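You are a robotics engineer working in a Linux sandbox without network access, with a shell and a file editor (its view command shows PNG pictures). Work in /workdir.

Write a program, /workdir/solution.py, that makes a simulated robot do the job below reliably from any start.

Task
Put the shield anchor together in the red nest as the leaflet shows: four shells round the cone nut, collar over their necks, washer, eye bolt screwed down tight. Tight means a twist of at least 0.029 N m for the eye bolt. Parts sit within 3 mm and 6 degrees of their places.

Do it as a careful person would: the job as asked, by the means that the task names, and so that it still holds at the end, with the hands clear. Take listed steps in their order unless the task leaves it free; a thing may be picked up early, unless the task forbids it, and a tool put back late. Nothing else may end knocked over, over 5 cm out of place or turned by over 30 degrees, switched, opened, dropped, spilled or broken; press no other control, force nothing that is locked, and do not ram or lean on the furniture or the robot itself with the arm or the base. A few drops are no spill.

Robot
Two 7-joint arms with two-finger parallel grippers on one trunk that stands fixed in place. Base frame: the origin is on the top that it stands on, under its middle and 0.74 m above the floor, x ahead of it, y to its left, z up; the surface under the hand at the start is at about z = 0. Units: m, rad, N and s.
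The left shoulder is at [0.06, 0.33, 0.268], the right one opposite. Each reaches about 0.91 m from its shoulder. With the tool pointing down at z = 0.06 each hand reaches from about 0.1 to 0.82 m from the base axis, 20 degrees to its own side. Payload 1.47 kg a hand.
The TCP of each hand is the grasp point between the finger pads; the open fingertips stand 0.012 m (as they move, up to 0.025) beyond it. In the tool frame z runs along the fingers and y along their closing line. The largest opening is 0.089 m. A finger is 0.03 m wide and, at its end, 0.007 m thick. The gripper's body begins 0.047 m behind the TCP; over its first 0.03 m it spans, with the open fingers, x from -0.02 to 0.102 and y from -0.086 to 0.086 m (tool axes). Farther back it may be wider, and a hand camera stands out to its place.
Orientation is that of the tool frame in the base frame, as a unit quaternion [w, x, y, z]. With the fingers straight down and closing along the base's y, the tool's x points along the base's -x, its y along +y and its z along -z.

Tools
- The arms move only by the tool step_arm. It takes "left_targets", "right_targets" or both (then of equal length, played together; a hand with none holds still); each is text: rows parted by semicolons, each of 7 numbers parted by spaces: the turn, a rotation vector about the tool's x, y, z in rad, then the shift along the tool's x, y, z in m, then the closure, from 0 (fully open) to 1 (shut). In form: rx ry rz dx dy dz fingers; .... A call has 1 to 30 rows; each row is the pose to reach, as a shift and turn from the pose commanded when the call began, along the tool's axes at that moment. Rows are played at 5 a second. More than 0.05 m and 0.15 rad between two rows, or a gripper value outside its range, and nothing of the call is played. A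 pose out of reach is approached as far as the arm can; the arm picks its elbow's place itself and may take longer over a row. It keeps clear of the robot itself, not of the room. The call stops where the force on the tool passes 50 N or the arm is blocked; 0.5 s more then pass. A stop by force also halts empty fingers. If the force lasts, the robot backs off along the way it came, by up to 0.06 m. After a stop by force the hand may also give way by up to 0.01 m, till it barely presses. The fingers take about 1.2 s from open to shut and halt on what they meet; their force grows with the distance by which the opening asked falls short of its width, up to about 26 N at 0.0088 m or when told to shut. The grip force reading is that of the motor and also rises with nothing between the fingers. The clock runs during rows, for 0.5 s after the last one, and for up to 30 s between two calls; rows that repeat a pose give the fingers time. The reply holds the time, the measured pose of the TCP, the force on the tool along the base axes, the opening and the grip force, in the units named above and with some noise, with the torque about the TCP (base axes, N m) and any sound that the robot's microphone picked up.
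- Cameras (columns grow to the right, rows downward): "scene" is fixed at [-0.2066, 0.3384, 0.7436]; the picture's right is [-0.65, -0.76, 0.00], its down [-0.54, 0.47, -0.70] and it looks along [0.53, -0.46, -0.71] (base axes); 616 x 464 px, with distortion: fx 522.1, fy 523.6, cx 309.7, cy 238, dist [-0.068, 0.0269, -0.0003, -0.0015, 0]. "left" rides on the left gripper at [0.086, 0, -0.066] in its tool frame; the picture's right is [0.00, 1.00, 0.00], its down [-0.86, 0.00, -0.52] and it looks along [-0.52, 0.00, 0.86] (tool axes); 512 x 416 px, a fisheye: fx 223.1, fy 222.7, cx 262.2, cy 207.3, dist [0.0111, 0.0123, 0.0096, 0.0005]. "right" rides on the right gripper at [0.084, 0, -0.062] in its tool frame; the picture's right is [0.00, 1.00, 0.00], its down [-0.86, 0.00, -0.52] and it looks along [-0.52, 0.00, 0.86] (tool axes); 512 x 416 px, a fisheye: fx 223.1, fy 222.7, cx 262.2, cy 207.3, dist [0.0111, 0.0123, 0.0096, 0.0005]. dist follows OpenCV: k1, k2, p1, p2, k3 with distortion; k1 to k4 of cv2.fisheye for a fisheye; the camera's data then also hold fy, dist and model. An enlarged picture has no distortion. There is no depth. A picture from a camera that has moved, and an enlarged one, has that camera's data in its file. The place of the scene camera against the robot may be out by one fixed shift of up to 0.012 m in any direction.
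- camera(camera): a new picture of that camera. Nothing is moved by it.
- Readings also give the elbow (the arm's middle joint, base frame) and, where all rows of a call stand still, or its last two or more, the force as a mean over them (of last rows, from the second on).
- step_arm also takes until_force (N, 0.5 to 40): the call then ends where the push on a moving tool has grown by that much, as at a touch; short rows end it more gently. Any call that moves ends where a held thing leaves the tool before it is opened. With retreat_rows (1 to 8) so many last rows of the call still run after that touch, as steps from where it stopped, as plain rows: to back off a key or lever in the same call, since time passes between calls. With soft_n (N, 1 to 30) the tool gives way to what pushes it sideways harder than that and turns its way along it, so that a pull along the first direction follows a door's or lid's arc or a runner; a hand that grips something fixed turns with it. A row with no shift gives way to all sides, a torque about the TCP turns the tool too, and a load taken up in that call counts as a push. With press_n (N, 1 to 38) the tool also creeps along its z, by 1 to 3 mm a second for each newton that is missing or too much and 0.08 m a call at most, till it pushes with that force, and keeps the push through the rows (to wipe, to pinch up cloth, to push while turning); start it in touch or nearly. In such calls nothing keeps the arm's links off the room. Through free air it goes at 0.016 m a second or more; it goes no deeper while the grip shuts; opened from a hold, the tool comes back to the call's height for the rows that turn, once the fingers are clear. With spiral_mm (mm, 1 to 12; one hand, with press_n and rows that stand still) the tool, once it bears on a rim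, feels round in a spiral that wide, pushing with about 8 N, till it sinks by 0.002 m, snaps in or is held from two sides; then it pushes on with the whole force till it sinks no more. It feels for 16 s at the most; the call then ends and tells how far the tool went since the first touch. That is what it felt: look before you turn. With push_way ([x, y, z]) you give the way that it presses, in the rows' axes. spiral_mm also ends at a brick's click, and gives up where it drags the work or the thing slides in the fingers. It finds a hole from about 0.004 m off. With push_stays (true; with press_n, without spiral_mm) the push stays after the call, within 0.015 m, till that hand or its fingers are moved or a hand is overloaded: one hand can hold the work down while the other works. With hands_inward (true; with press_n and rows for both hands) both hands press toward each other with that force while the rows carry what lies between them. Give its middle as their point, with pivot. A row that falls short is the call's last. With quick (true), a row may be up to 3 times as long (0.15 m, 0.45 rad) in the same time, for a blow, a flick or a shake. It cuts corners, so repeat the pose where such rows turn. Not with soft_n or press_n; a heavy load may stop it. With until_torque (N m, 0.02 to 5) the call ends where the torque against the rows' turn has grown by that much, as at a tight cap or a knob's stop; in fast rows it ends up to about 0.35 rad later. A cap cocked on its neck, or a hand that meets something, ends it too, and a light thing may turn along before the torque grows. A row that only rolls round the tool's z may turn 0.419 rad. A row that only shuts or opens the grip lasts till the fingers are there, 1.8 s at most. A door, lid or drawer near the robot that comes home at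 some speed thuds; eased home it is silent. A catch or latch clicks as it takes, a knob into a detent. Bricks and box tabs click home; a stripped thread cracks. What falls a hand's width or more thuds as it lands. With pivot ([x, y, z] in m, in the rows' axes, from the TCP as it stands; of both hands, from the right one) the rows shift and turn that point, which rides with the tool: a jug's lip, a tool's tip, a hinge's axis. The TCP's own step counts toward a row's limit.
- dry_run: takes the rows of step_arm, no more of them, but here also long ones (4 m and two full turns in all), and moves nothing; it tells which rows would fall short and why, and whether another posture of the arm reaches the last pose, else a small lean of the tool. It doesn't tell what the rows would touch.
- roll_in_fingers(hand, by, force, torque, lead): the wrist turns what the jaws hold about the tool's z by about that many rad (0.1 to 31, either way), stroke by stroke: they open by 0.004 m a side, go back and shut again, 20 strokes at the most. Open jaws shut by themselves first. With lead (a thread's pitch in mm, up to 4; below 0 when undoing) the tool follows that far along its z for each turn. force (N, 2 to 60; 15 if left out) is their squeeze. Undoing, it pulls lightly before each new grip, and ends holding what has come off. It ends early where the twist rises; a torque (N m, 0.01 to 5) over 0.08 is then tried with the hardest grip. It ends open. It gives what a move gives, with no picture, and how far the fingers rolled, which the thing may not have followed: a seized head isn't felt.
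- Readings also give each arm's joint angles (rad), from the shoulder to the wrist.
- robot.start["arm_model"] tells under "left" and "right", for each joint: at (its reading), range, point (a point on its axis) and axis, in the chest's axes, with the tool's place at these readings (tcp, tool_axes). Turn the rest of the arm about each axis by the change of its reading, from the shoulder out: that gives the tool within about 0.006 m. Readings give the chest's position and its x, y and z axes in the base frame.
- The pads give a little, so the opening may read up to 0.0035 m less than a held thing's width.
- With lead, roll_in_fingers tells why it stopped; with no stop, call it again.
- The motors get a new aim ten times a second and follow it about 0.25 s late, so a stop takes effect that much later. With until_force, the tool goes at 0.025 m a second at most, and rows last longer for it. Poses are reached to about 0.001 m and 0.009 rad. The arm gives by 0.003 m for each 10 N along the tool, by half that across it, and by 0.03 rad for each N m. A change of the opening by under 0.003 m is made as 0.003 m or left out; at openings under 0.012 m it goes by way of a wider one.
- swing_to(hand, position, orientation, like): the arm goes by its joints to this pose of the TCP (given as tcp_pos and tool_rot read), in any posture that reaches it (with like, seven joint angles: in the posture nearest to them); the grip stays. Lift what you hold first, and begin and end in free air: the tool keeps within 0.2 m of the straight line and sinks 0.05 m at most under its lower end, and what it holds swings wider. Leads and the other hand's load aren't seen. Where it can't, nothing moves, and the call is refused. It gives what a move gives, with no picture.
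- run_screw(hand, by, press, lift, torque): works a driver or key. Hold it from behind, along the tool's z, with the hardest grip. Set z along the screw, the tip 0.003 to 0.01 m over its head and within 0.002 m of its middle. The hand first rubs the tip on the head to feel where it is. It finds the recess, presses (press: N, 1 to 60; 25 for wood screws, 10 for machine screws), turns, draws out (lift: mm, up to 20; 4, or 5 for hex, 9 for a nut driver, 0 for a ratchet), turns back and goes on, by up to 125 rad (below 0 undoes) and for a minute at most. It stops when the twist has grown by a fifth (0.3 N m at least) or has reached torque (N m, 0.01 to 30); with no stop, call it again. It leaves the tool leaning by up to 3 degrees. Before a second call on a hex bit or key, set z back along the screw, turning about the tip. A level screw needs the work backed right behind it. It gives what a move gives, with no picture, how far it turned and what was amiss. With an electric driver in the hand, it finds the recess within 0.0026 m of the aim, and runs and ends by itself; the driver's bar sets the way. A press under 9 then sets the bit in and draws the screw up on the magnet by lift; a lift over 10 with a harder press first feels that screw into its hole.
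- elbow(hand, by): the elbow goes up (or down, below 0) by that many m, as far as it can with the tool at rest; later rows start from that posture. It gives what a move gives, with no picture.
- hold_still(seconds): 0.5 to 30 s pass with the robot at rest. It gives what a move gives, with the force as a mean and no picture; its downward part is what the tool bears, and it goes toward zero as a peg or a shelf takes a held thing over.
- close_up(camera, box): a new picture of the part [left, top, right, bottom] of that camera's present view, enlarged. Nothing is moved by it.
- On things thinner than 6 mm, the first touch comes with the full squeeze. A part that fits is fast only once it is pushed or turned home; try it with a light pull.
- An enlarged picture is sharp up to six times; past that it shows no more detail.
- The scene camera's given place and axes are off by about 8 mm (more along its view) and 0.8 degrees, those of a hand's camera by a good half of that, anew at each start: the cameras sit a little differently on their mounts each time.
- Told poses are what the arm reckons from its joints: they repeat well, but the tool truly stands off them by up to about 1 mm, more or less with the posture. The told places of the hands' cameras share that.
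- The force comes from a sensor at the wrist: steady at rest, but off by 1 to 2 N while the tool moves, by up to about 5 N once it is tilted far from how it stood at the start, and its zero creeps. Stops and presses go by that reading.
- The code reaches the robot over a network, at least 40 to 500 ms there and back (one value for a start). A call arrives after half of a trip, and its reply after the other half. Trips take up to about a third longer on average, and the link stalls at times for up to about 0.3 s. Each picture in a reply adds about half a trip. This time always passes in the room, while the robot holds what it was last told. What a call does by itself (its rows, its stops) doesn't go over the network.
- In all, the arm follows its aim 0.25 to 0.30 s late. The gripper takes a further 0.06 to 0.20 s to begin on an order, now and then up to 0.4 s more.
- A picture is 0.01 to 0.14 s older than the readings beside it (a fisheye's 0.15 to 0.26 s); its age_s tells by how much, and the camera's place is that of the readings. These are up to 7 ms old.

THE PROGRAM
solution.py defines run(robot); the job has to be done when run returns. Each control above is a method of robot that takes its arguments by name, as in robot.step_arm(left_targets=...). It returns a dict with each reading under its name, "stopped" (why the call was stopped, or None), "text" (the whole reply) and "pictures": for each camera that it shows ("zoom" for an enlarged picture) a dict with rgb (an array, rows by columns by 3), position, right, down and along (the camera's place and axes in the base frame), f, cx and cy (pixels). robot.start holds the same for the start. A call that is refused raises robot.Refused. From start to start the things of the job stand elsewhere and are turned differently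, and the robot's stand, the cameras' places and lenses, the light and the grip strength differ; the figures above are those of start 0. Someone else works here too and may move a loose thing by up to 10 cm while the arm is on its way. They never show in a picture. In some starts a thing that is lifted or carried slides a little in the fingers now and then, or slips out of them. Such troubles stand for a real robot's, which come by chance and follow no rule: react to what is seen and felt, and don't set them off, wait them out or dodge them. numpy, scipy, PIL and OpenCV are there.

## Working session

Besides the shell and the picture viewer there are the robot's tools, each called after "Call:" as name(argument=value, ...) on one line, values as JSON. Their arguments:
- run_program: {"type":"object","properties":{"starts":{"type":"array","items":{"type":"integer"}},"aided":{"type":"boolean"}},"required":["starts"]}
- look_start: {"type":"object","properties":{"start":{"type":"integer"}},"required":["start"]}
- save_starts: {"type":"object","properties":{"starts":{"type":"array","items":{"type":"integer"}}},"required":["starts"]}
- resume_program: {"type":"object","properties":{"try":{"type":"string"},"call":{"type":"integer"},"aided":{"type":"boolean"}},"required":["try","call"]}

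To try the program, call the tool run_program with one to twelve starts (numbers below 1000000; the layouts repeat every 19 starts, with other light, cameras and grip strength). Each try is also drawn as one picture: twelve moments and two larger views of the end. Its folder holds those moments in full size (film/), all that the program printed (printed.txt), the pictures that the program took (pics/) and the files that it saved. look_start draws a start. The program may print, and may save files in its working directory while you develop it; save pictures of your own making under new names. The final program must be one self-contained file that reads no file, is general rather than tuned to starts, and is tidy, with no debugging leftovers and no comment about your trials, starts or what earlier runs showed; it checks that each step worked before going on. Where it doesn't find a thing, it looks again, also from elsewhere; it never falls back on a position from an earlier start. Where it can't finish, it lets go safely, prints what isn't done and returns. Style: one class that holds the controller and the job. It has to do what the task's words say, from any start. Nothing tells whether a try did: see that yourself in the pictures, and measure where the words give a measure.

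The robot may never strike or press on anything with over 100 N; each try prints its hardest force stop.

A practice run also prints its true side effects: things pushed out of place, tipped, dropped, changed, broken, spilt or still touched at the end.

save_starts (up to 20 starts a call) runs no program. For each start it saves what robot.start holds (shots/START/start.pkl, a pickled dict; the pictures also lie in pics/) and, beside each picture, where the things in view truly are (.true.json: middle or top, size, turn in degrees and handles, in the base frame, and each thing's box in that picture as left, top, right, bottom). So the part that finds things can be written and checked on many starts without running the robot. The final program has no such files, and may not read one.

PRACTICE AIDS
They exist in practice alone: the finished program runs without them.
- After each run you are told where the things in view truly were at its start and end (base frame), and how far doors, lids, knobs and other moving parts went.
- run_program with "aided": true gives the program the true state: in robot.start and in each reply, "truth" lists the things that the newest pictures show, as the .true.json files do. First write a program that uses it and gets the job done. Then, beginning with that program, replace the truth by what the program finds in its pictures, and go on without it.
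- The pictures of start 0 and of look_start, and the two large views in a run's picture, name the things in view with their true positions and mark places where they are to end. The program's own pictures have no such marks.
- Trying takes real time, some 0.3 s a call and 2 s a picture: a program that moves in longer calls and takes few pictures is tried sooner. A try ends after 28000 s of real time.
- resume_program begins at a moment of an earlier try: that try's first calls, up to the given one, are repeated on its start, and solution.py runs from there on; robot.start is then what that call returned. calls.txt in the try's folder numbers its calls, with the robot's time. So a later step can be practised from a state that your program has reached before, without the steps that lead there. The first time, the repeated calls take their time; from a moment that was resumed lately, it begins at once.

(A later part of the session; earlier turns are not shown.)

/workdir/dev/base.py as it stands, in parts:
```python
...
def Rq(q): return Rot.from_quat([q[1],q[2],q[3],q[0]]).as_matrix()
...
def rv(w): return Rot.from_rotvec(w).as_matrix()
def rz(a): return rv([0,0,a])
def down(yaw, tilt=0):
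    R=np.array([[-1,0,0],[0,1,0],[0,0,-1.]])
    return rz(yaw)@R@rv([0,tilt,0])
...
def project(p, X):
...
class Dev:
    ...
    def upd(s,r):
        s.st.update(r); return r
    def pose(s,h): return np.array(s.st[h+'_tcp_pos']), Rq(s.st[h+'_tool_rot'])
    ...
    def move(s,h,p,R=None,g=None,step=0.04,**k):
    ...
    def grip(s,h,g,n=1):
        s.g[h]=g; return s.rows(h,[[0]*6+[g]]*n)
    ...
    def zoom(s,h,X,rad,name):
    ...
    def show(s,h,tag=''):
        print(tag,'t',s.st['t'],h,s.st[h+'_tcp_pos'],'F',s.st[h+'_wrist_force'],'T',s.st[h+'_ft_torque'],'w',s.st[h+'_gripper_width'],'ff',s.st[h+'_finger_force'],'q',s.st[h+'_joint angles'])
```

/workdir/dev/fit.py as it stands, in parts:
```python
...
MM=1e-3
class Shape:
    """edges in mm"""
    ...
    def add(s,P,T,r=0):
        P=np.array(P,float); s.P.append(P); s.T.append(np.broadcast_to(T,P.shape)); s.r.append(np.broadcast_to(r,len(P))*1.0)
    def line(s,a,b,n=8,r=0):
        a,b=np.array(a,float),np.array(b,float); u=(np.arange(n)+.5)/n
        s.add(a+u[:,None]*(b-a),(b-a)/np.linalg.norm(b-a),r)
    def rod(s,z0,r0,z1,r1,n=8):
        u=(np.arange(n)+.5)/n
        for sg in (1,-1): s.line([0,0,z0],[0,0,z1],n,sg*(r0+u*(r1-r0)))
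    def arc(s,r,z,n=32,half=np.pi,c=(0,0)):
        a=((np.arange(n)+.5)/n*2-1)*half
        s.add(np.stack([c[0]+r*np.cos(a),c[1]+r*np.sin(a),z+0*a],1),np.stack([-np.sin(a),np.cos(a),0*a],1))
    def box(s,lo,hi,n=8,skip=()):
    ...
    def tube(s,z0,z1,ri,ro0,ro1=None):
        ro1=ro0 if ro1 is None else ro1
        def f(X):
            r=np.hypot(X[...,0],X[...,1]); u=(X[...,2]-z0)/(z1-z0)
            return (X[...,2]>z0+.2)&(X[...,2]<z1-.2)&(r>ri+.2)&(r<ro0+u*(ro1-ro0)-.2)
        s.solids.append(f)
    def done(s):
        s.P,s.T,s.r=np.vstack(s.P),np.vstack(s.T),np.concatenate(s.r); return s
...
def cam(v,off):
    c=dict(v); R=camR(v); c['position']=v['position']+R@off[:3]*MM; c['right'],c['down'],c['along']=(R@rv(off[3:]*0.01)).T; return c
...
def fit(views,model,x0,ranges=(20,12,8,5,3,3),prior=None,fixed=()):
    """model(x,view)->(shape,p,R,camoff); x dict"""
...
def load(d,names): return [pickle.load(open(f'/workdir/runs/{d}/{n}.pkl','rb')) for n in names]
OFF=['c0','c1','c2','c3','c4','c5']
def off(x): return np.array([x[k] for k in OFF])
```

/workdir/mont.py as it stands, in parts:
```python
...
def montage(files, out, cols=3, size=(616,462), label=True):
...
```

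View /workdir/v/a.png

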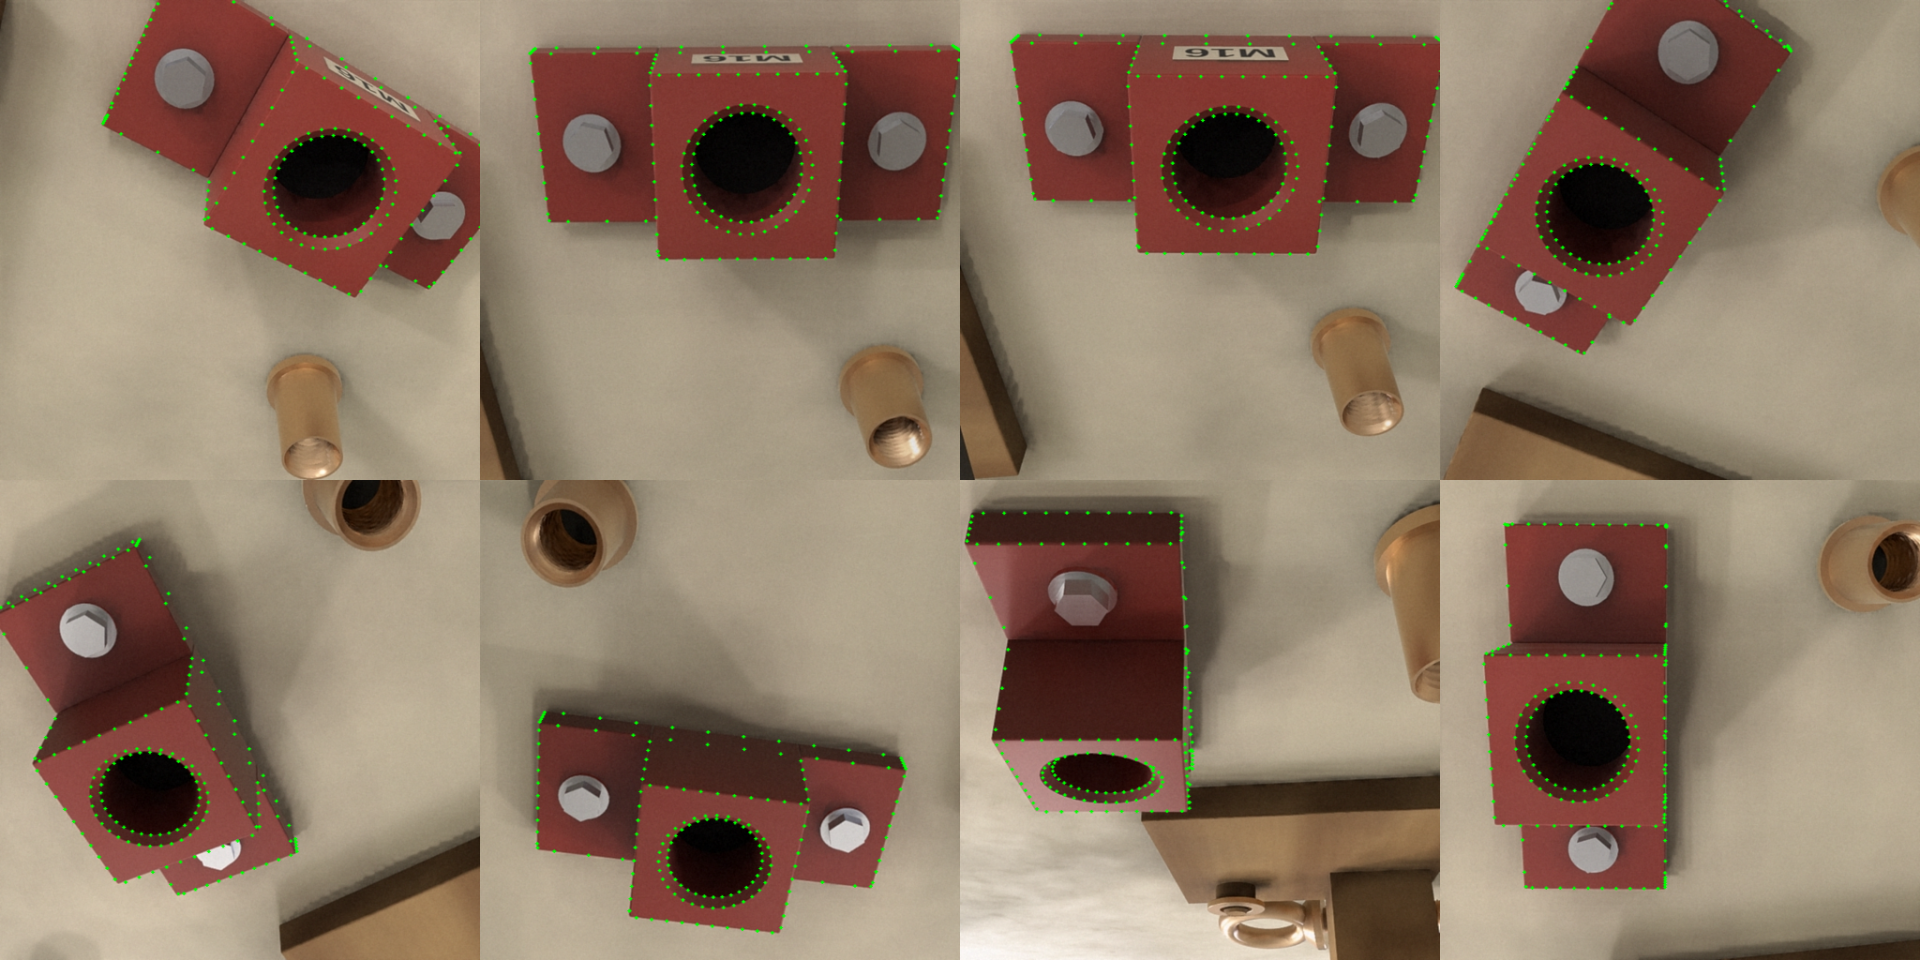

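```bash
cd /workdir/dev; cat > m_nest2.py <<'EOF'
from fit import *
sys.path.insert(0,'/workdir'); from mont import montage
V=load('006_start2',[f'nest{k}' for k in range(8)]+[f'bore{k}' for k in range(8)])
for i,v in enumerate(V): v['i']=i%8
def model(x,v):
    S=Shape(); a,H,L,h=x['a'],x['H'],x['L'],x['h']; b=a
    S.box([-a,-b,h],[a,b,H],10,skip=['bottom']); S.box([-a,-L,0],[a,L,h],10,skip=['bottom'])
    top=S.solids[0]; S.solids[0]=lambda X:top(X)&(np.hypot(X[...,0],X[...,1])>x['rb']+.2+np.maximum(0,X[...,2]-H+x['cd']))
    S.arc(x['rc'],H); S.arc(x['rb'],H-x['cd']); i=v['i']
    return S.done(),np.array([x['x']+x[f'x{i}'],x['y']+x[f'y{i}'],x['z']+x[f'z{i}']])*MM,rz(np.radians(x['yaw'])),off(x)
x=pickle.load(open('nest.pkl','rb')); del x['b']
pr={}
for i in range(8):
    for c in 'xyz': x[f'{c}{i}']=0; pr[f'{c}{i}']=0.15
x,ims=fit(V,model,x,(5,5,5,4,4,3,3,3,3,3),prior=pr)
pickle.dump(x,open('/workdir/dev/nest2.pkl','wb'))
print(V[0]['f'],V[8]['f'])
EOF
python3 m_nest2.py
cat > m_parts.py <<'EOF'
from fit import *
sys.path.insert(0,'/workdir'); from mont import montage
O=off(pickle.load(open('nest2.pkl','rb')))
def P(x): return np.array([x['x'],x['y'],x['z']])*MM
def nut(x,v):
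    S=Shape(); S.arc(x['rf'],0.3); S.arc(x['rf'],x['hf']); S.arc(x['rt'],x['H']); S.arc(x['ri'],x['H']); S.rod(x['hf'],x['r0'],x['H'],x['rt'],14)
    S.tube(0,x['hf'],0,x['rf']); S.tube(x['hf'],x['H'],0,x['r0'],x['rt'])
    return S.done(),P(x),np.eye(3),O
out=[]
x=dict(x=393,y=89,z=0,rf=12.8,hf=3,rt=9.7,ri=8.6,r0=11,H=35)
x,ims=fit(load('006_start2',['nut0','nut1','nut2']),nut,x,(12,8,8,5,5,3,3),fixed=['z']); out+=ims
def collar(x,v):
    S=Shape(); S.arc(x['ro'],0); S.arc(x['ro'],x['H']-1); S.arc(x['rt'],x['H']); S.arc(x['ri'],x['H']); S.rod(0,x['ro'],x['H']-1,x['ro'],5)
    S.tube(0,x['H']-1,0,x['ro'])
    return S.done(),P(x),np.eye(3),O
x=dict(x=220,y=-43,z=0,ro=13.4,rt=12.4,ri=8.7,H=12)
x,ims=fit(load('006_start2',['collar0','collar1','collar2']),collar,x,(12,8,8,5,5,3,3),fixed=['z']); out+=ims
def washer(x,v):
    S=Shape(); S.arc(x['ro'],x['H']); S.arc(x['ri'],x['H']); S.arc(x['rp'],x['Hp'],c=(x['px'],x['py']))
    return S.done(),P(x),np.eye(3),O
x=dict(x=358,y=-139,z=0,ro=15,ri=8.5,H=26,rp=5.3,Hp=28,px=0,py=0)
x,ims=fit(load('006_start2',['washer0','washer1','washer2']),washer,x,(12,8,8,5,5,3,3),fixed=['z']); out+=ims
def bolt(x,v):
    # origin: underside of the shoulder; z to the eye
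    S=Shape(); S.rod(-x['L']+2,x['rs'],-1,x['rs'],14); S.arc(x['rc'],0); S.arc(x['rc'],x['hc']); S.arc(x['rs']-1,-x['L'],16); S.rod(0,x['rc'],x['hc'],x['rc'],2)
    a=np.linspace(-2.4,2.4,30)
    for sg in (1,-1): S.add(np.stack([x['R']*np.sin(a),0*a,x['ze']+x['R']*np.cos(a)],1),np.stack([np.cos(a),0*a,-np.sin(a)],1),sg*x['rt'])
    S.tube(-x['L'],0,0,x['rs']); S.tube(0,x['hc'],0,x['rc']); S.tube(x['hc'],x['hc']+8,0,x['rc'],10)
    R=rz(np.radians(x['yaw']))@rv([np.radians(x['tilt']),0,0])@rz(np.radians(x['roll']))
    return S.done(),P(x),R,O
x=dict(x=421,y=-200,z=17.5,yaw=-73,tilt=90,roll=0,L=74,rs=8,rc=17.5,hc=4,R=24,rt=6.5,ze=42)
x,ims=fit(load('006_start2',['bolt0','bolt1','bolt2']),bolt,x,(15,12,8,8,5,5,3,3)); out+=ims
def bh(x,v):
    S=Shape(); a=x['a']; S.box([-a,-a,0],[a,a,x['h']],12); b=x['b']; c=np.array([x['bx'],x['by'],0])
    S.box(c+[-b,-b,x['h']],c+[b,b,x['H']],8); S.arc(x['r'],x['H'],c=c)
    return S.done(),P(x),rz(np.radians(x['yaw'])),O
x=dict(x=390,y=-101,z=0,yaw=-83,a=66,h=14,b=24,bx=40,by=38,H=58,r=9)
x,ims=fit(load('006_start2',['bh0','bh1','bh2']),bh,x,(15,12,8,8,5,5,3,3),fixed=['z']); out+=ims
montage(out,'/workdir/v/a.png',5,(390,390))
EOF
python3 m_parts.py
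```

```text
rms 0.4813540295445867 inl 0.9023051591657519
x=314.58(0.11) y=44.90(0.09) z=-0.02(577.35) yaw=0.43(0.13) a=21.84(0.07) H=36.94(577.35) L=53.81(0.17) h=8.84(577.35) rc=15.37(0.05) rb=13.05(0.04) cd=1.96(0.03) c0=-4.77(0.24) c1=-4.20(0.21) c2=1.90(0.61) c3=-0.08(0.07) c4=0.38(0.13) c5=-0.62(0.18) x0=0.05(0.09) y0=-0.01(0.09) z0=-0.01(0.11) x1=0.05(0.09) y1=0.11(0.08) z1=0.04(0.13) x2=-0.08(0.09) y2=0.00(0.08) z2=-0.08(0.11) x3=0.06(0.07) y3=-0.14(0.07) z3=0.03(0.11) x4=0.15(0.08) y4=0.12(0.09) z4=0.08(0.10) x5=0.02(0.10) y5=-0.11(0.10) z5=-0.13(0.11) x6=-0.41(0.07) y6=0.02(0.14) z6=0.07(0.10) x7=0.16(0.07) y7=-0.00(0.11) z7=-0.00(0.11)
699.9 1432.5
rms 0.5445200706225448 inl 0.7230769230769231
x=392.81(0.02) y=89.25(0.01) rf=12.97(0.02) hf=5.14(0.09) rt=9.42(0.01) ri=8.56(0.01) r0=10.77(0.04) H=34.92(0.04)
rms 0.6109410903038662 inl 0.7786885245901639
x=219.33(0.01) y=-42.60(0.01) ro=13.14(0.01) rt=12.15(0.02) ri=8.78(0.02) H=12.16(0.04)
rms 0.7902530353623999 inl 0.5104166666666666
x=357.82(0.02) y=-138.96(0.02) ro=15.02(0.02) ri=8.46(0.02) H=25.62(0.05) rp=5.33(0.02) Hp=27.68(0.11) px=0.71(0.06) py=-0.32(0.05)
rms 0.49515189741785387 inl 0.796875
x=421.68(0.32) y=-199.34(0.12) z=17.61(0.18) yaw=-72.87(0.07) tilt=90.07(0.21) roll=10.50(0.59) L=74.00(1000.00) rs=7.54(0.06) rc=16.35(0.14) hc=7.28(0.34) R=23.78(0.04) rt=6.15(0.03) ze=43.58(0.34)
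rms 0.41868253361832547 inl 0.9303370786516854
x=389.64(0.09) y=-101.13(0.08) yaw=-82.86(0.05) a=65.90(0.08) h=13.88(0.22) b=23.99(0.06) bx=36.35(0.12) by=36.03(0.13) H=57.02(0.16) r=8.32(0.06)
```

View /workdir/v/a.png

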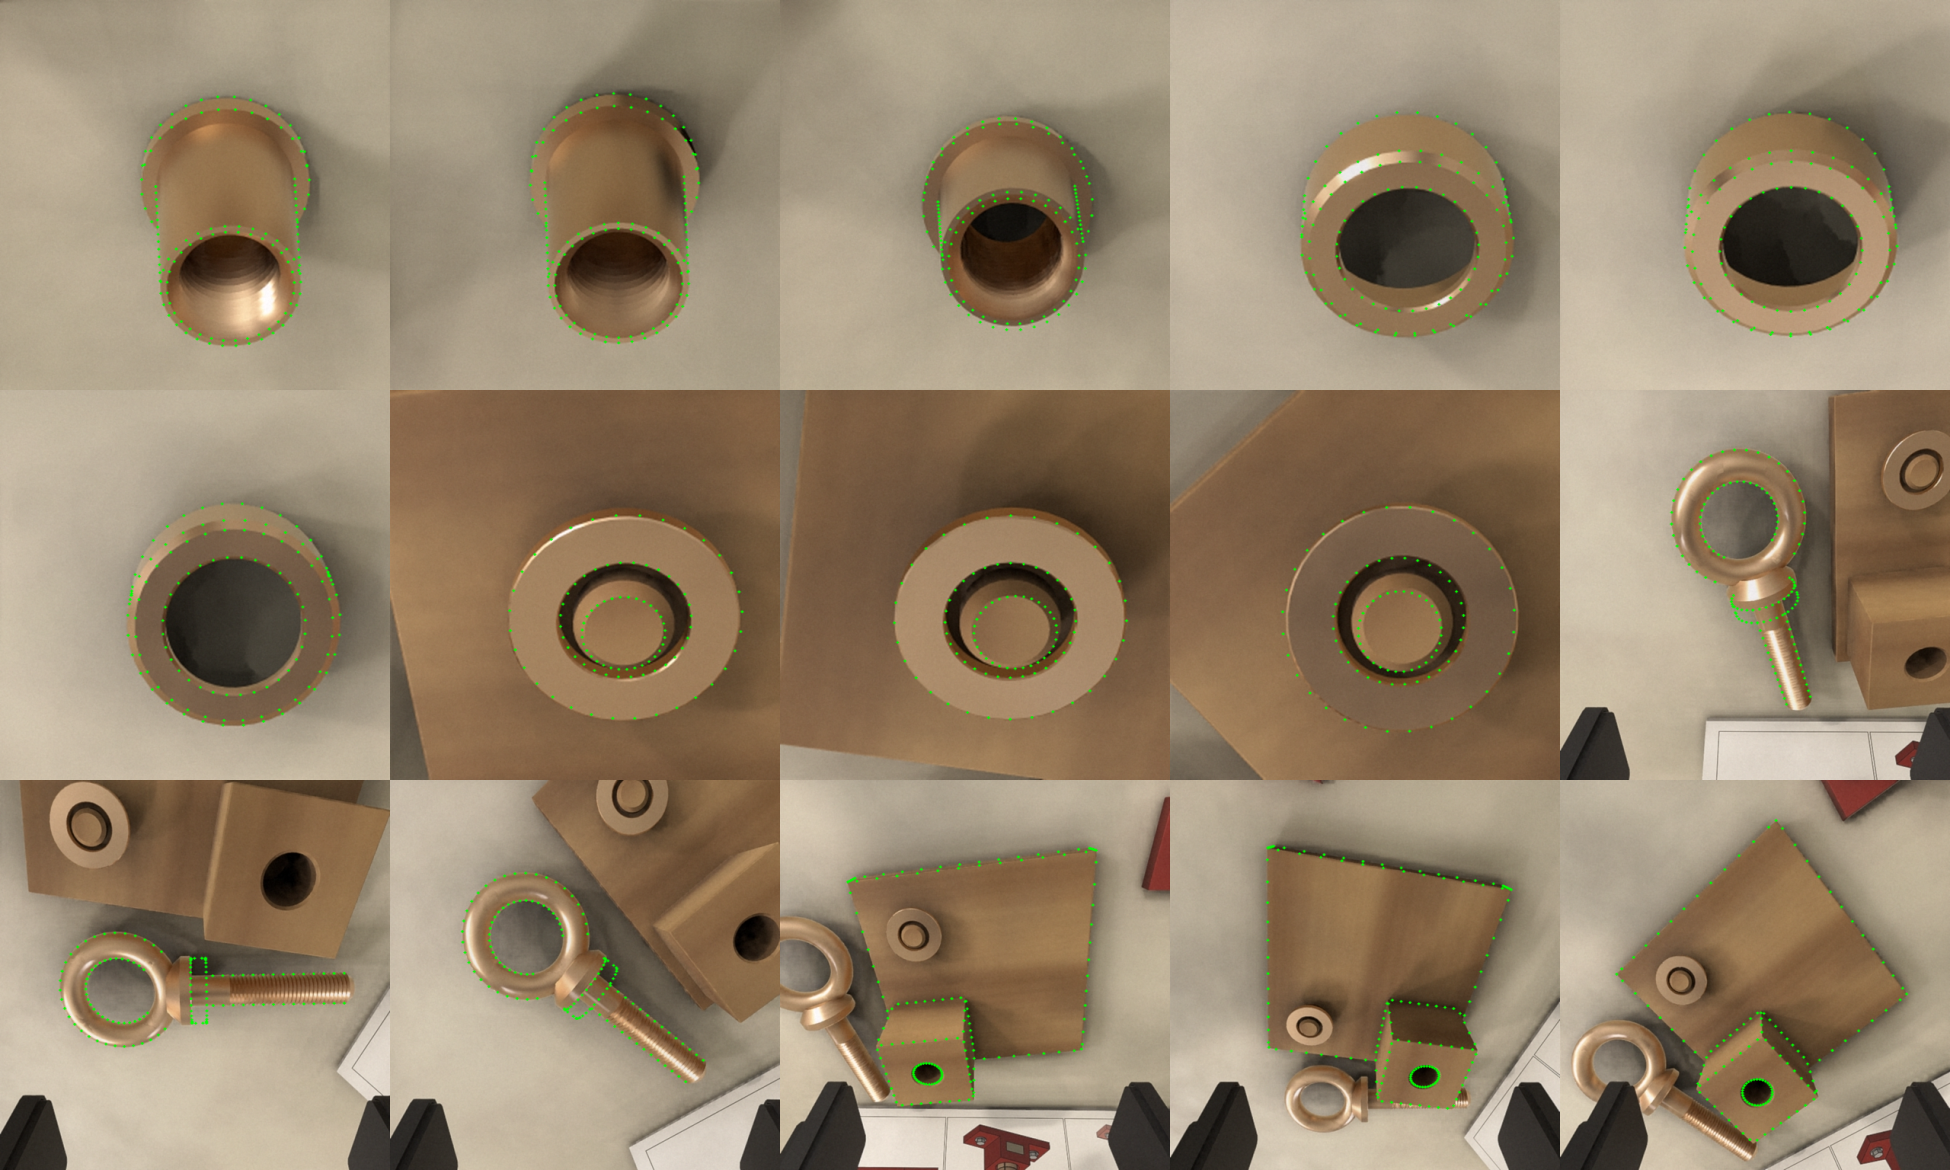

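```bash
cd /workdir/dev; cat > m_shell.py <<'EOF'
from fit import *
sys.path.insert(0,'/workdir'); from mont import montage
def P(x): return np.array([x['x'],x['y'],x['z']])*MM
def sh(x,v):
    S=Shape(); S.box([-x['a'],-x['b'],0],[x['a'],x['b'],x['h']],12)
    for i in (1,-1):
        for j in (1,-1):
            c=np.array([i*x['dx'],j*x['dy'],0]); S.box(c+[-x['bx'],-x['by'],x['h']],c+[x['bx'],x['by'],x['H']],4)
    return S.done(),P(x),rz(np.radians(x['yaw'])),off(x)
x=dict(x=309,y=228,z=0,yaw=-166,a=62,b=58,h=14,dx=34,dy=32,bx=9,by=14,H=38,**{k:0 for k in OFF})
V=load('006_start2',[f'shh{k}' for k in range(4)]+[f'sh{k}' for k in range(4)])
x,ims=fit(V[:4],sh,x,(20,15,12,12,8,8),fixed=['z','a','b','dx','dy','bx','by','H','h'],prior={**{k:3 for k in OFF[:3]},**{k:0.5 for k in OFF[3:]}})
x,ims=fit(V,sh,x,(12,8,8,5,5,3,3),fixed=['z','a','b'],prior={**{k:3 for k in OFF[:3]},**{k:0.5 for k in OFF[3:]}})
O=off(x); out=ims[:4]
def shell(x,v):
    # origin on the axis of curvature at the top; convex side +x
    S=Shape(); g=x['g']
    def ha(r): return np.pi/4-np.arcsin(g/r)
    def pt(r,z,sg): return [r*np.cos(ha(r)),sg*r*np.sin(ha(r)),z]
    prof=[(x['ri'],-60),(x['ri'],0),(x['rt'],0),(x['rn'],-x['c']),(x['rn'],-x['n']),(x['ro'],-x['n']),(x['ro'],-62)]
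    for r,z in prof[1:-1]: S.arc(r,z,12,ha(r))
    for (r0,z0),(r1,z1) in zip(prof,prof[1:]):
        for sg in (1,-1): S.line(pt(r0,z0,sg),pt(r1,z1,sg),int(max(2,min(20,abs(z1-z0)))))
    def f(X):
        r=np.hypot(X[...,0],X[...,1]); z=X[...,2]
        return (abs(np.arctan2(X[...,1],X[...,0]))<ha(10)-.02)&(r>x['ri']+.1)&(z<-.1)&(r<np.where(z<-x['n']-.1,x['ro'],np.minimum(x['rn'],x['rt']-z*(x['rn']-x['rt'])/x['c']))-.1)
    S.solids.append(f); i=v['i']
    return S.done(),P(x)+MM*np.array([x[f'{c}{i}'] for c in 'xyz']),rz(np.radians(x['yaw']))@rv(np.radians([x['tx'],x['ty'],0])),O
V=load('006_start2',[f'shtop{k}' for k in range(4)]+[f'sh{k}' for k in range(4)])
for i,v in enumerate(V): v['i']=i%4
x=dict(x=293,y=191.2,z=106,yaw=-166,tx=0,ty=0,g=0.4,ri=8.7,rt=9.8,rn=11,ro=12.6,c=1.5,n=10); pr={}
geo=['g','ri','rt','rn','ro','c','n']
for i in range(4):
    for c in 'xyz': x[f'{c}{i}']=0; pr[f'{c}{i}']=0.3
x,ims=fit(V,shell,x,(30,20,15,12,8),fixed=geo,prior=pr)
x,ims=fit(V,shell,x,(12,8,8,5,5,4,4),prior=pr); out+=ims
montage(out,'/workdir/v/a.png',4,(490,490))
EOF
python3 m_shell.py
```

```text
rms 1.0587461659724715 inl 0.6455696202531646
x=309.92(0.10) y=229.69(0.08) yaw=-165.41(0.10) c0=1.67(0.38) c1=2.25(0.29) c2=3.22(0.12) c3=-0.43(0.12) c4=-0.04(0.17) c5=0.14(0.15)
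rms 0.43334388710086996 inl 0.8754716981132076
x=309.94(0.06) y=229.45(0.05) yaw=-165.49(0.05) h=14.19(0.15) dx=34.08(0.03) dy=32.05(0.03) bx=8.82(0.03) by=14.98(0.03) H=38.74(0.17) c0=0.78(0.27) c1=1.89(0.27) c2=2.79(0.15) c3=-0.56(0.10) c4=0.19(0.12) c5=0.45(0.08)
rms 1.1961972119214133 inl 0.6165413533834586
x=294.07(0.15) y=192.98(0.16) z=107.89(0.20) yaw=-164.49(0.08) tx=0.21(0.03) ty=-0.10(0.04) x0=-0.49(0.17) y0=-0.22(0.16) z0=-0.10(0.21) x1=-0.35(0.16) y1=-0.20(0.16) z1=0.09(0.22) x2=0.27(0.16) y2=0.22(0.19) z2=0.24(0.23) x3=0.56(0.15) y3=0.20(0.19) z3=-0.23(0.24)
rms 0.4366531253154312 inl 0.9377729257641921
x=294.17(0.20) y=192.94(0.17) z=108.29(0.36) yaw=-165.31(0.08) tx=0.25(0.03) ty=-0.17(0.04) g=0.55(0.05) ri=8.30(0.06) rt=9.53(0.06) rn=11.13(0.06) ro=12.78(0.06) c=2.08(0.04) n=9.98(0.05) x0=-0.50(0.20) y0=-0.26(0.20) z0=-0.02(0.21) x1=-0.27(0.16) y1=-0.22(0.19) z1=0.02(0.23) x2=0.25(0.16) y2=0.26(0.22) z2=0.23(0.23) x3=0.52(0.19) y3=0.22(0.22) z3=-0.22(0.24)
```

View /workdir/v/a.png

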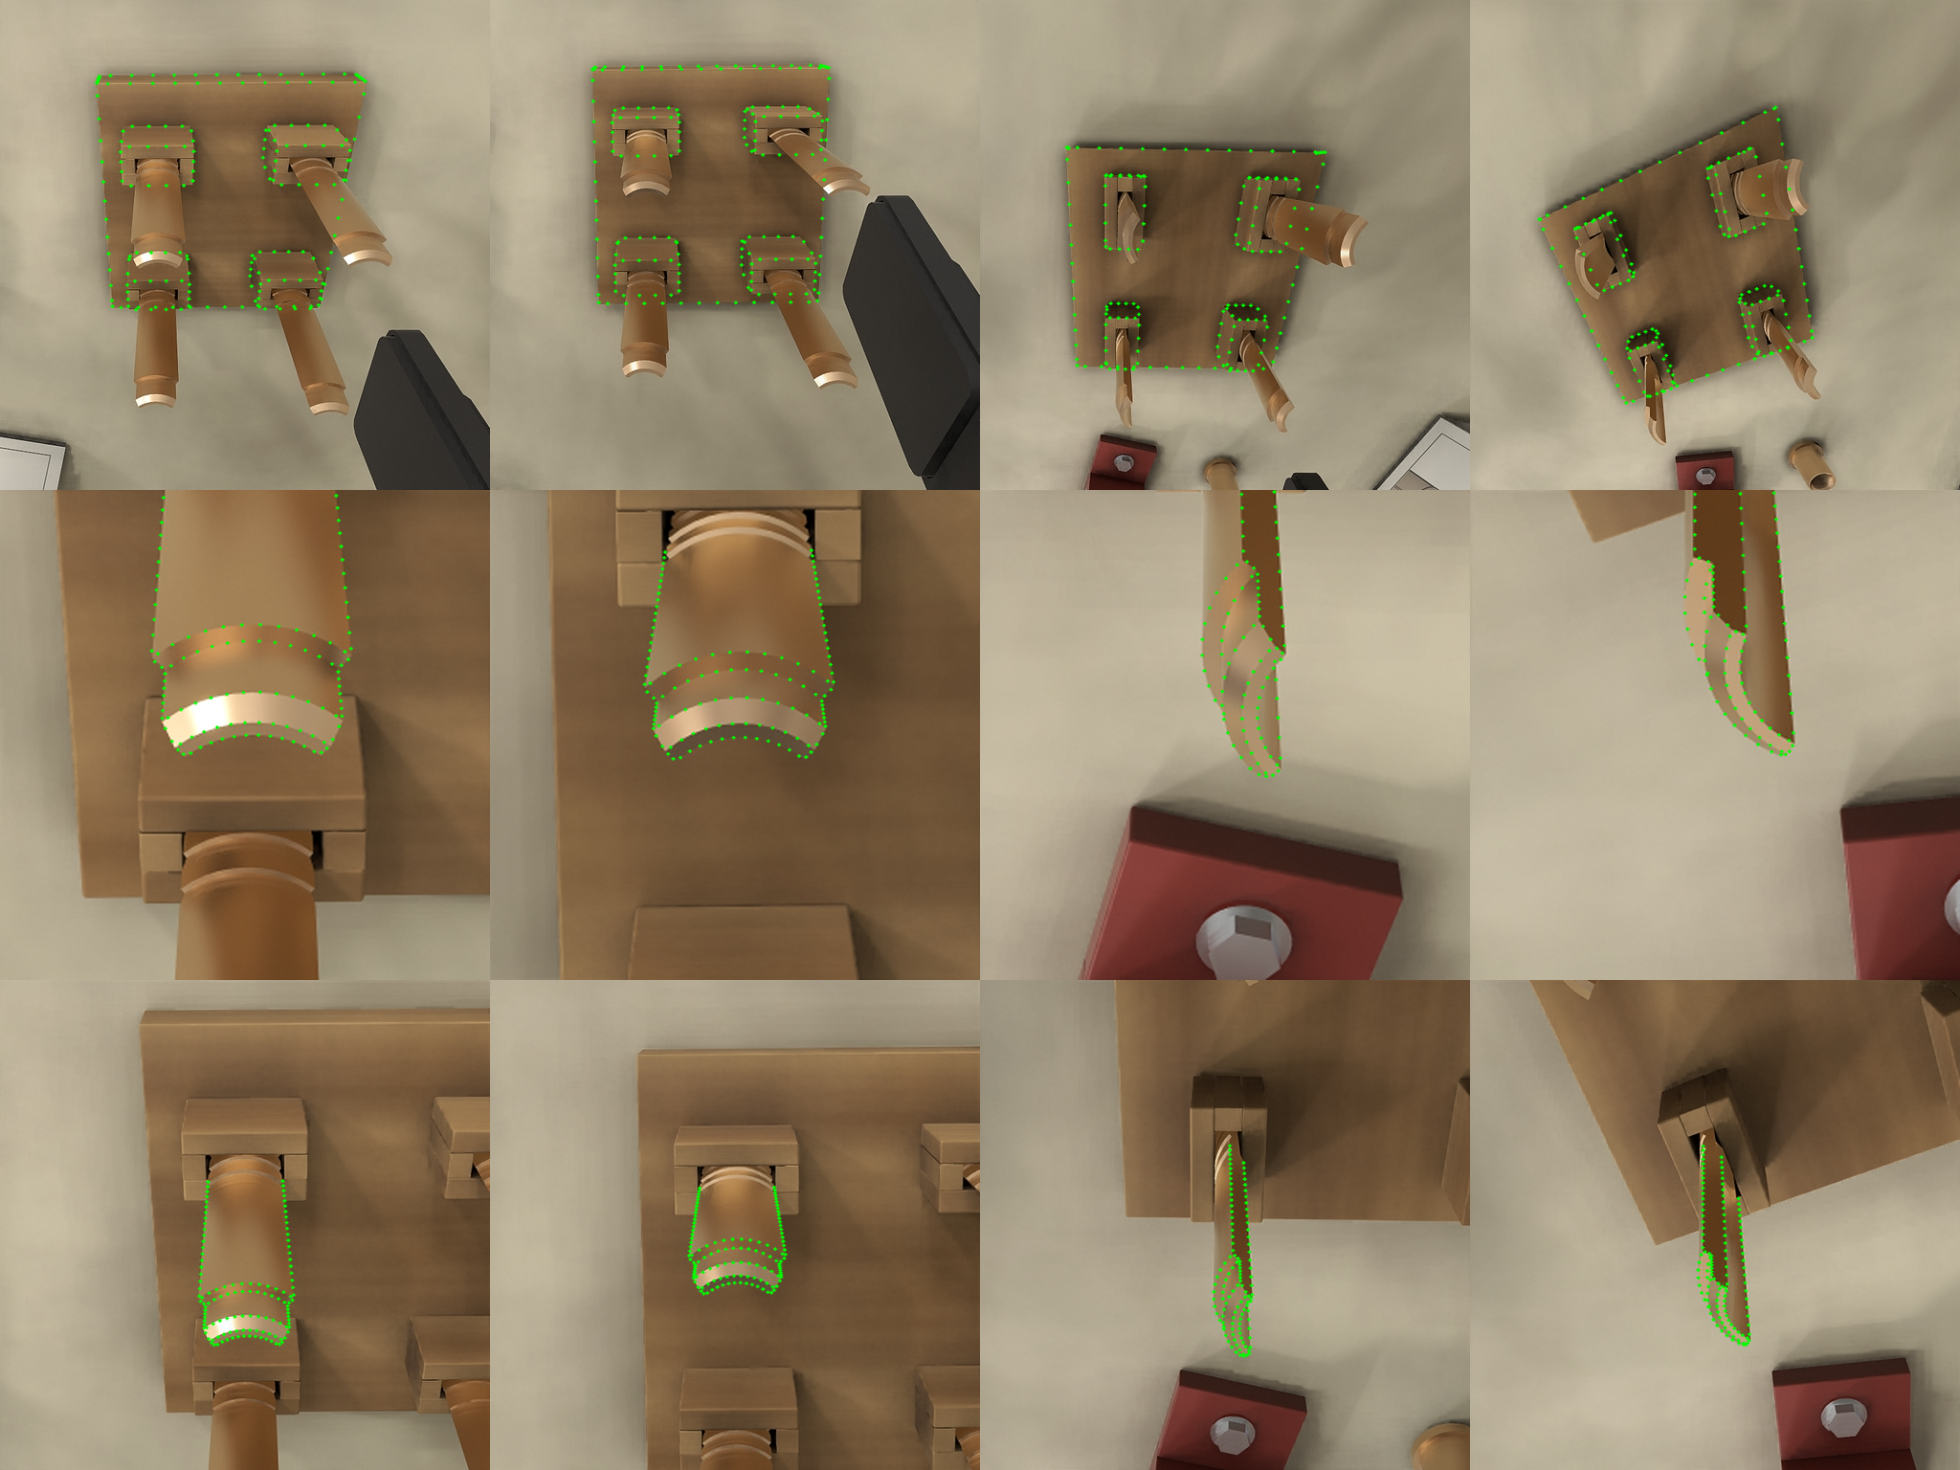

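```bash
cd /workdir/dev; cat > m_fing.py <<'EOF'
from fit import *
sys.path.insert(0,'/workdir'); from mont import montage
O=off(pickle.load(open('nest2.pkl','rb')))
V=load('006_start2',[f'fing{k}' for k in range(6)])
out=[]
for v in V:
    st=v['state']; P=np.array(st['right_tcp_pos']); R=Rq(st['right_tool_rot']); w=st['right_gripper_width']*1000
    im=np.clip(255*(v['rgb'][:,:,::-1]/255.)**0.5,0,255).astype(np.uint8); im=cv2.resize(im,None,fx=2,fy=2,interpolation=cv2.INTER_CUBIC)
    c=cam(v,O)
    for z in range(-30,31,5):
        for x,y,col in [(15,0,(0,255,0)),(-15,0,(0,0,255))]:
            for sg in (1,-1):
                u=project(c,P+R@np.array([x,sg*(w/2+y),z])*MM)[0]*2+0.5
                cv2.circle(im,(int(u[0]),int(u[1])),2 if z else 4,col,-1)
    out.append(im)
montage([out[i] for i in (0,2,4)],'/workdir/v/a.png',3,(660,660))
EOF
python3 m_fing.py
```

```text
(no output)
```

View /workdir/v/a.png

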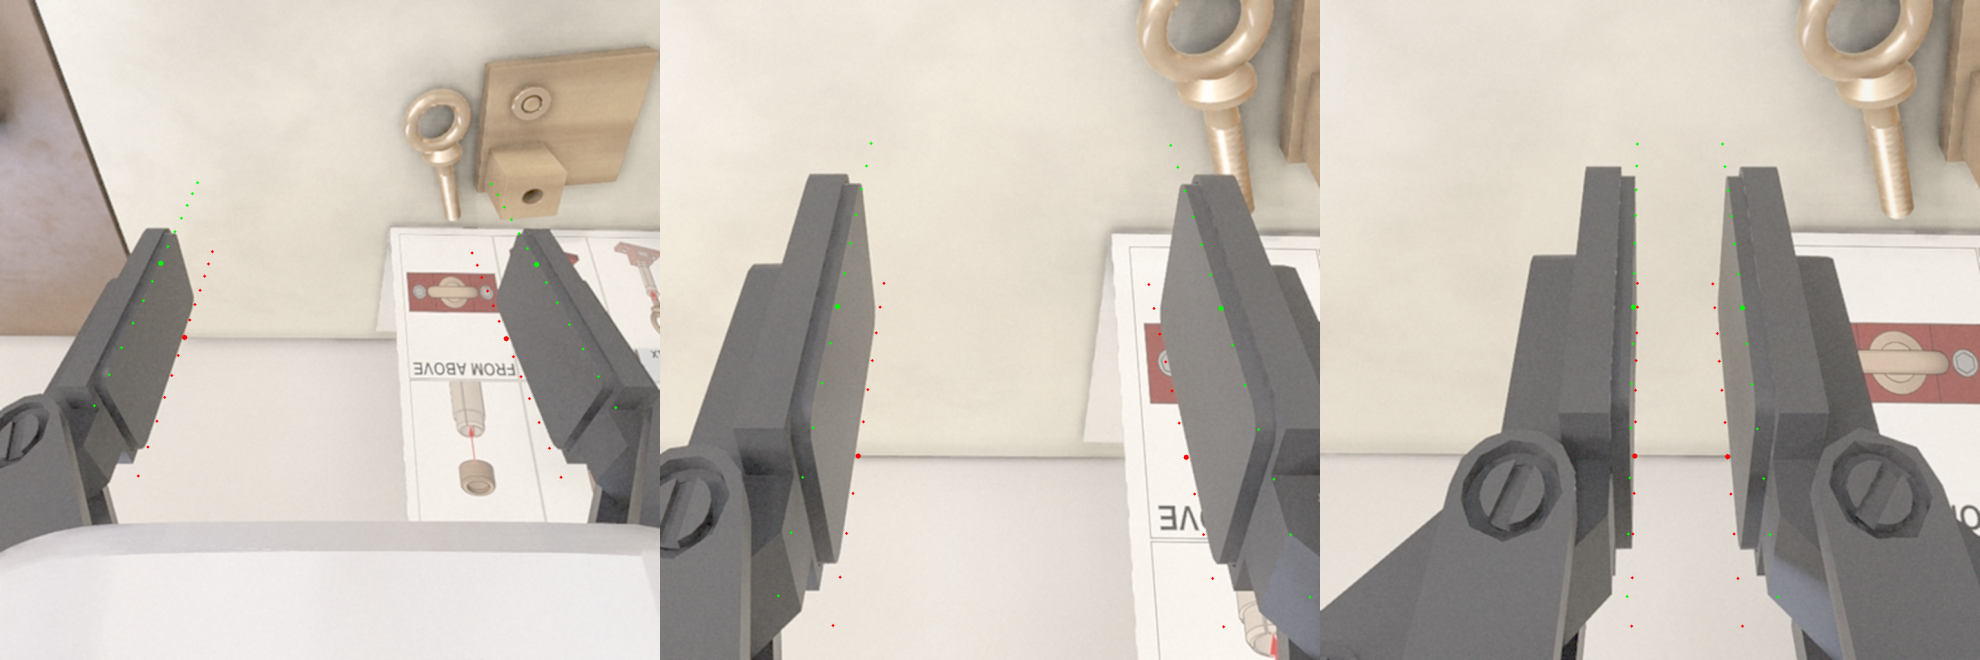

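```bash
cd /workdir; cat > solution.py <<'EOF'
import sys; sys.path.insert(0,'/workdir/dev')
from base import *
def G(w): return 1-w/0.0888
def run(robot):
    d=Dev(robot); h='right'
    d.move('left',[0.3,0.5,0.3])
    N=np.array([0.31458,0.0449,0]); ny=np.radians(0.43)
    d.move(h,[0.22,0.05,0.06],down(0))
    for w in (0.0888,0.06,0.035,0.02,0.006):
        d.move(h,[0.22,0.05,0.04],down(0),G(w)); d.grip(h,G(w))
        d.move(h,[0.22,0.05,0.028 if w<0.07 else 0.016])
        r=d.move(h,[0.22,0.05,0.005],step=0.0008,until_force=3); d.show(h,'touch')
        r=d.upd(robot.hold_still(seconds=0.5)); d.show(h,'held')
    d.move(h,[0.22,0.05,0.12],g=G(0.035))
    U=np.array([0.3928,0.08925,0])
    d.move(h,U+[0,0,0.1],down(0)); d.move(h,U+[0,0,0.05]); d.move(h,U+[0,0,0.05]); d.show(h,'at nut')
    d.grip(h,1); d.show(h,'nut gripped')
    d.move(h,U+[0,0,0.1]); d.move(h,N+[0,0,0.1]); d.move(h,N+[0,0,0.092]); d.show(h,'over nest'); d.zoom(h,N+[0,0,0.05],0.04,'nut_over')
    d.move(h,N+[0,0,0.062],step=0.001,until_force=4); d.show(h,'nut in'); d.zoom(h,N+[0,0,0.04],0.04,'nut_in')
    d.grip(h,G(0.035)); d.move(h,N+[0,0,0.12]); d.zoom(h,N+[0,0,0.04],0.03,'nut_done')
    d.move(h,N+[0,0,0.12],down(-1.57)); d.zoom(h,N+[0,0,0.04],0.03,'nut_done2')
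    d.move(h,N+[0,0,0.2])
    S=np.array([0.284,0.189,0.106]); sy=np.radians(-165.6)
    R=down(sy+np.pi/2)
    d.move(h,S+[0,0,0.06],R,G(0.02)); d.zoom(h,S,0.02,'sh_a'); d.zoom(h,S-[0,0,0.04],0.05,'sh_b')
    d.move(h,S+[0,0,0.016],R);d.move(h,S+[0,0,0.016],R); d.grip(h,1); d.show(h,'shell gripped')
    d.move(h,S+[0,0,0.08],step=0.02); d.show(h,'lifted')
    P,R=d.pose(h); d.zoom(h,P+R@[0,0,0.06],0.055,'held0'); d.zoom(h,P+R@[0,0,0.1],0.025,'held1')
    d.move(h,[0.3,0.2,0.3]); P,R=d.pose(h)
    X=P+R@[0,0,0.07]
    for k,(yaw,tilt,dist) in enumerate([(np.radians(-100),-0.9,0.12)]):
        Rl=down(yaw+np.pi*0+np.pi/2*0+2*np.pi*0+0,0)
    d.zoom('scene',X,0.06,'held_scene')
EOF
```

```text
(no output)
```

Call:
run_program(starts=[2])

```text
start 2: the program crashed; ended at 51 s after 37 calls; force stops 0; side effects: shield cone is still touched; picture: runs/007_start2/film.png
truly, at the start (base frame, m): cone nut middle [0.393, 0.089, 0.018], turned -50.0 degrees; shield shell middle [0.269, 0.251, 0.06], turned -166.0 degrees; shield shell middle [0.284, 0.189, 0.06], turned -166.0 degrees; shield shell middle [0.334, 0.268, 0.06], turned -166.0 degrees; shield shell middle [0.35, 0.206, 0.06], turned -166.0 degrees; shield collar middle [0.22, -0.043, 0.006], turned -31.0 degrees; thick washer middle [0.358, -0.139, 0.025], turned -83.0 degrees; eye bolt middle [0.421, -0.2, 0.017], turned -73.0 degrees; shield anchor leaflet middle [0.618, -0.03, 0.133], turned -91.0 degrees; eye bolt holder middle [0.39, -0.101, 0.029], turned -83.0 degrees; shell holder middle [0.309, 0.228, 0.019], turned -76.0 degrees
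truly, at the end (base frame, m): cone nut middle [0.315, 0.045, 0.06], turned -50.0 degrees; shield shell middle [0.269, 0.251, 0.06], turned -166.0 degrees; shield shell middle [0.284, 0.189, 0.06], turned -166.0 degrees; shield shell middle [0.334, 0.268, 0.06], turned -166.0 degrees; shield shell middle [0.35, 0.206, 0.06], turned -166.0 degrees; shield collar middle [0.22, -0.043, 0.006], turned -31.0 degrees; thick washer middle [0.358, -0.139, 0.025], turned -83.0 degrees; eye bolt middle [0.421, -0.2, 0.017], turned -73.0 degrees; eye bolt holder middle [0.39, -0.101, 0.029], turned -83.0 degrees; shell holder middle [0.309, 0.228, 0.019], turned -76.0 degrees; shield anchor leaflet middle [0.618, -0.03, 0.133], turned -91.0 degrees
57, -0.19, 0.473, -1.827]
STOP stopped in row 6 (right hand): the force on the tool changed by as much as was asked; the commanded pose now lies on the row's line, as far along as the tool got
touch t 30.6 right [0.2203, 0.05, 0.0256] F [0.0, 0.0, 0.5] T [-0.03, 0.02, 0.01] w 0.0199 ff 0.2 q [0.763, 0.232, 0.387, 2.459, -0.19, 0.475, -1.836]
held t 32.0 right [0.2203, 0.05, 0.0256] F [0.1, -0.1, 0.4] T [0.0, 0.02, 0.0] w 0.0199 ff 0.0 q [0.763, 0.232, 0.387, 2.459, -0.19, 0.475, -1.834]
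STOP stopped in row 6 (right hand): the force on the tool changed by as much as was asked; the commanded pose now lies on the row's line, as far along as the tool got
touch t 37.2 right [0.22, 0.0503, 0.0252] F [0.3, 0.4, 0.4] T [-0.05, 0.03, 0.0] w 0.0061 ff 0.1 q [0.761, 0.234, 0.391, 2.457, -0.194, 0.476, -1.824]
held t 38.4 right [0.2199, 0.0502, 0.0252] F [0.1, 0.2, 0.1] T [-0.03, 0.01, 0.0] w 0.0061 ff 0.1 q [0.761, 0.234, 0.391, 2.457, -0.194, 0.476, -1.824]
at nut t 44.4 right [0.3925, 0.0893, 0.0499] F [0.3, 0.1, 0.2] T [-0.02, 0.04, 0.01] w 0.0348 ff 0.1 q [0.607, 0.483, 0.312, 1.969, -0.225, 0.719, -2.089]
nut gripped t 45.9 right [0.3925, 0.0893, 0.0499] F [0.4, 0.1, 0.2] T [0.0, 0.06, 0.01] w 0.0192 ff 21.2 q [0.607, 0.483, 0.312, 1.969, -0.225, 0.719, -2.089]
over nest t 50.0 right [0.3147, 0.0452, 0.0924] F [0.0, 0.2, -0.4] T [-0.03, 0.0, 0.01] w 0.0192 ff 21.1 q [0.567, 0.166, 0.41, 2.283, -0.103, 0.709, -2.094]
Traceback (most recent call last):
  File "solution.py", line 19, in run
    d.move(h,N+[0,0,0.062],step=0.001,until_force=4); d.show(h,'nut in'); d.zoom(h,N+[0,0,0.04],0.04,'nut_in')
    ~~~~~~^^^^^^^^^^^^^^^^^^^^^^^^^^^^^^^^^^^^^^^^^^
  File "/workdir/dev/base.py", line 63, in move
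    return s.rows(h,rows,**k)
           ~~~~~~^^^^^^^^^^^^
  File "/workdir/dev/base.py", line 52, in rows
    r=s.upd(s.r.step_arm(**{h+'_targets':';'.join(' '.join('%.5f'%v for v in row) for row in rows)},**k))
            ~~~~~~~~~~~~^^^^^^^^^^^^^^^^^^^^^^^^^^^^^^^^^^^^^^^^^^^^^^^^^^^^^^^^^^^^^^^^^^^^^^^^^^^^^^^^
Refused: the rows must be a list of 1 to 30 entries
```

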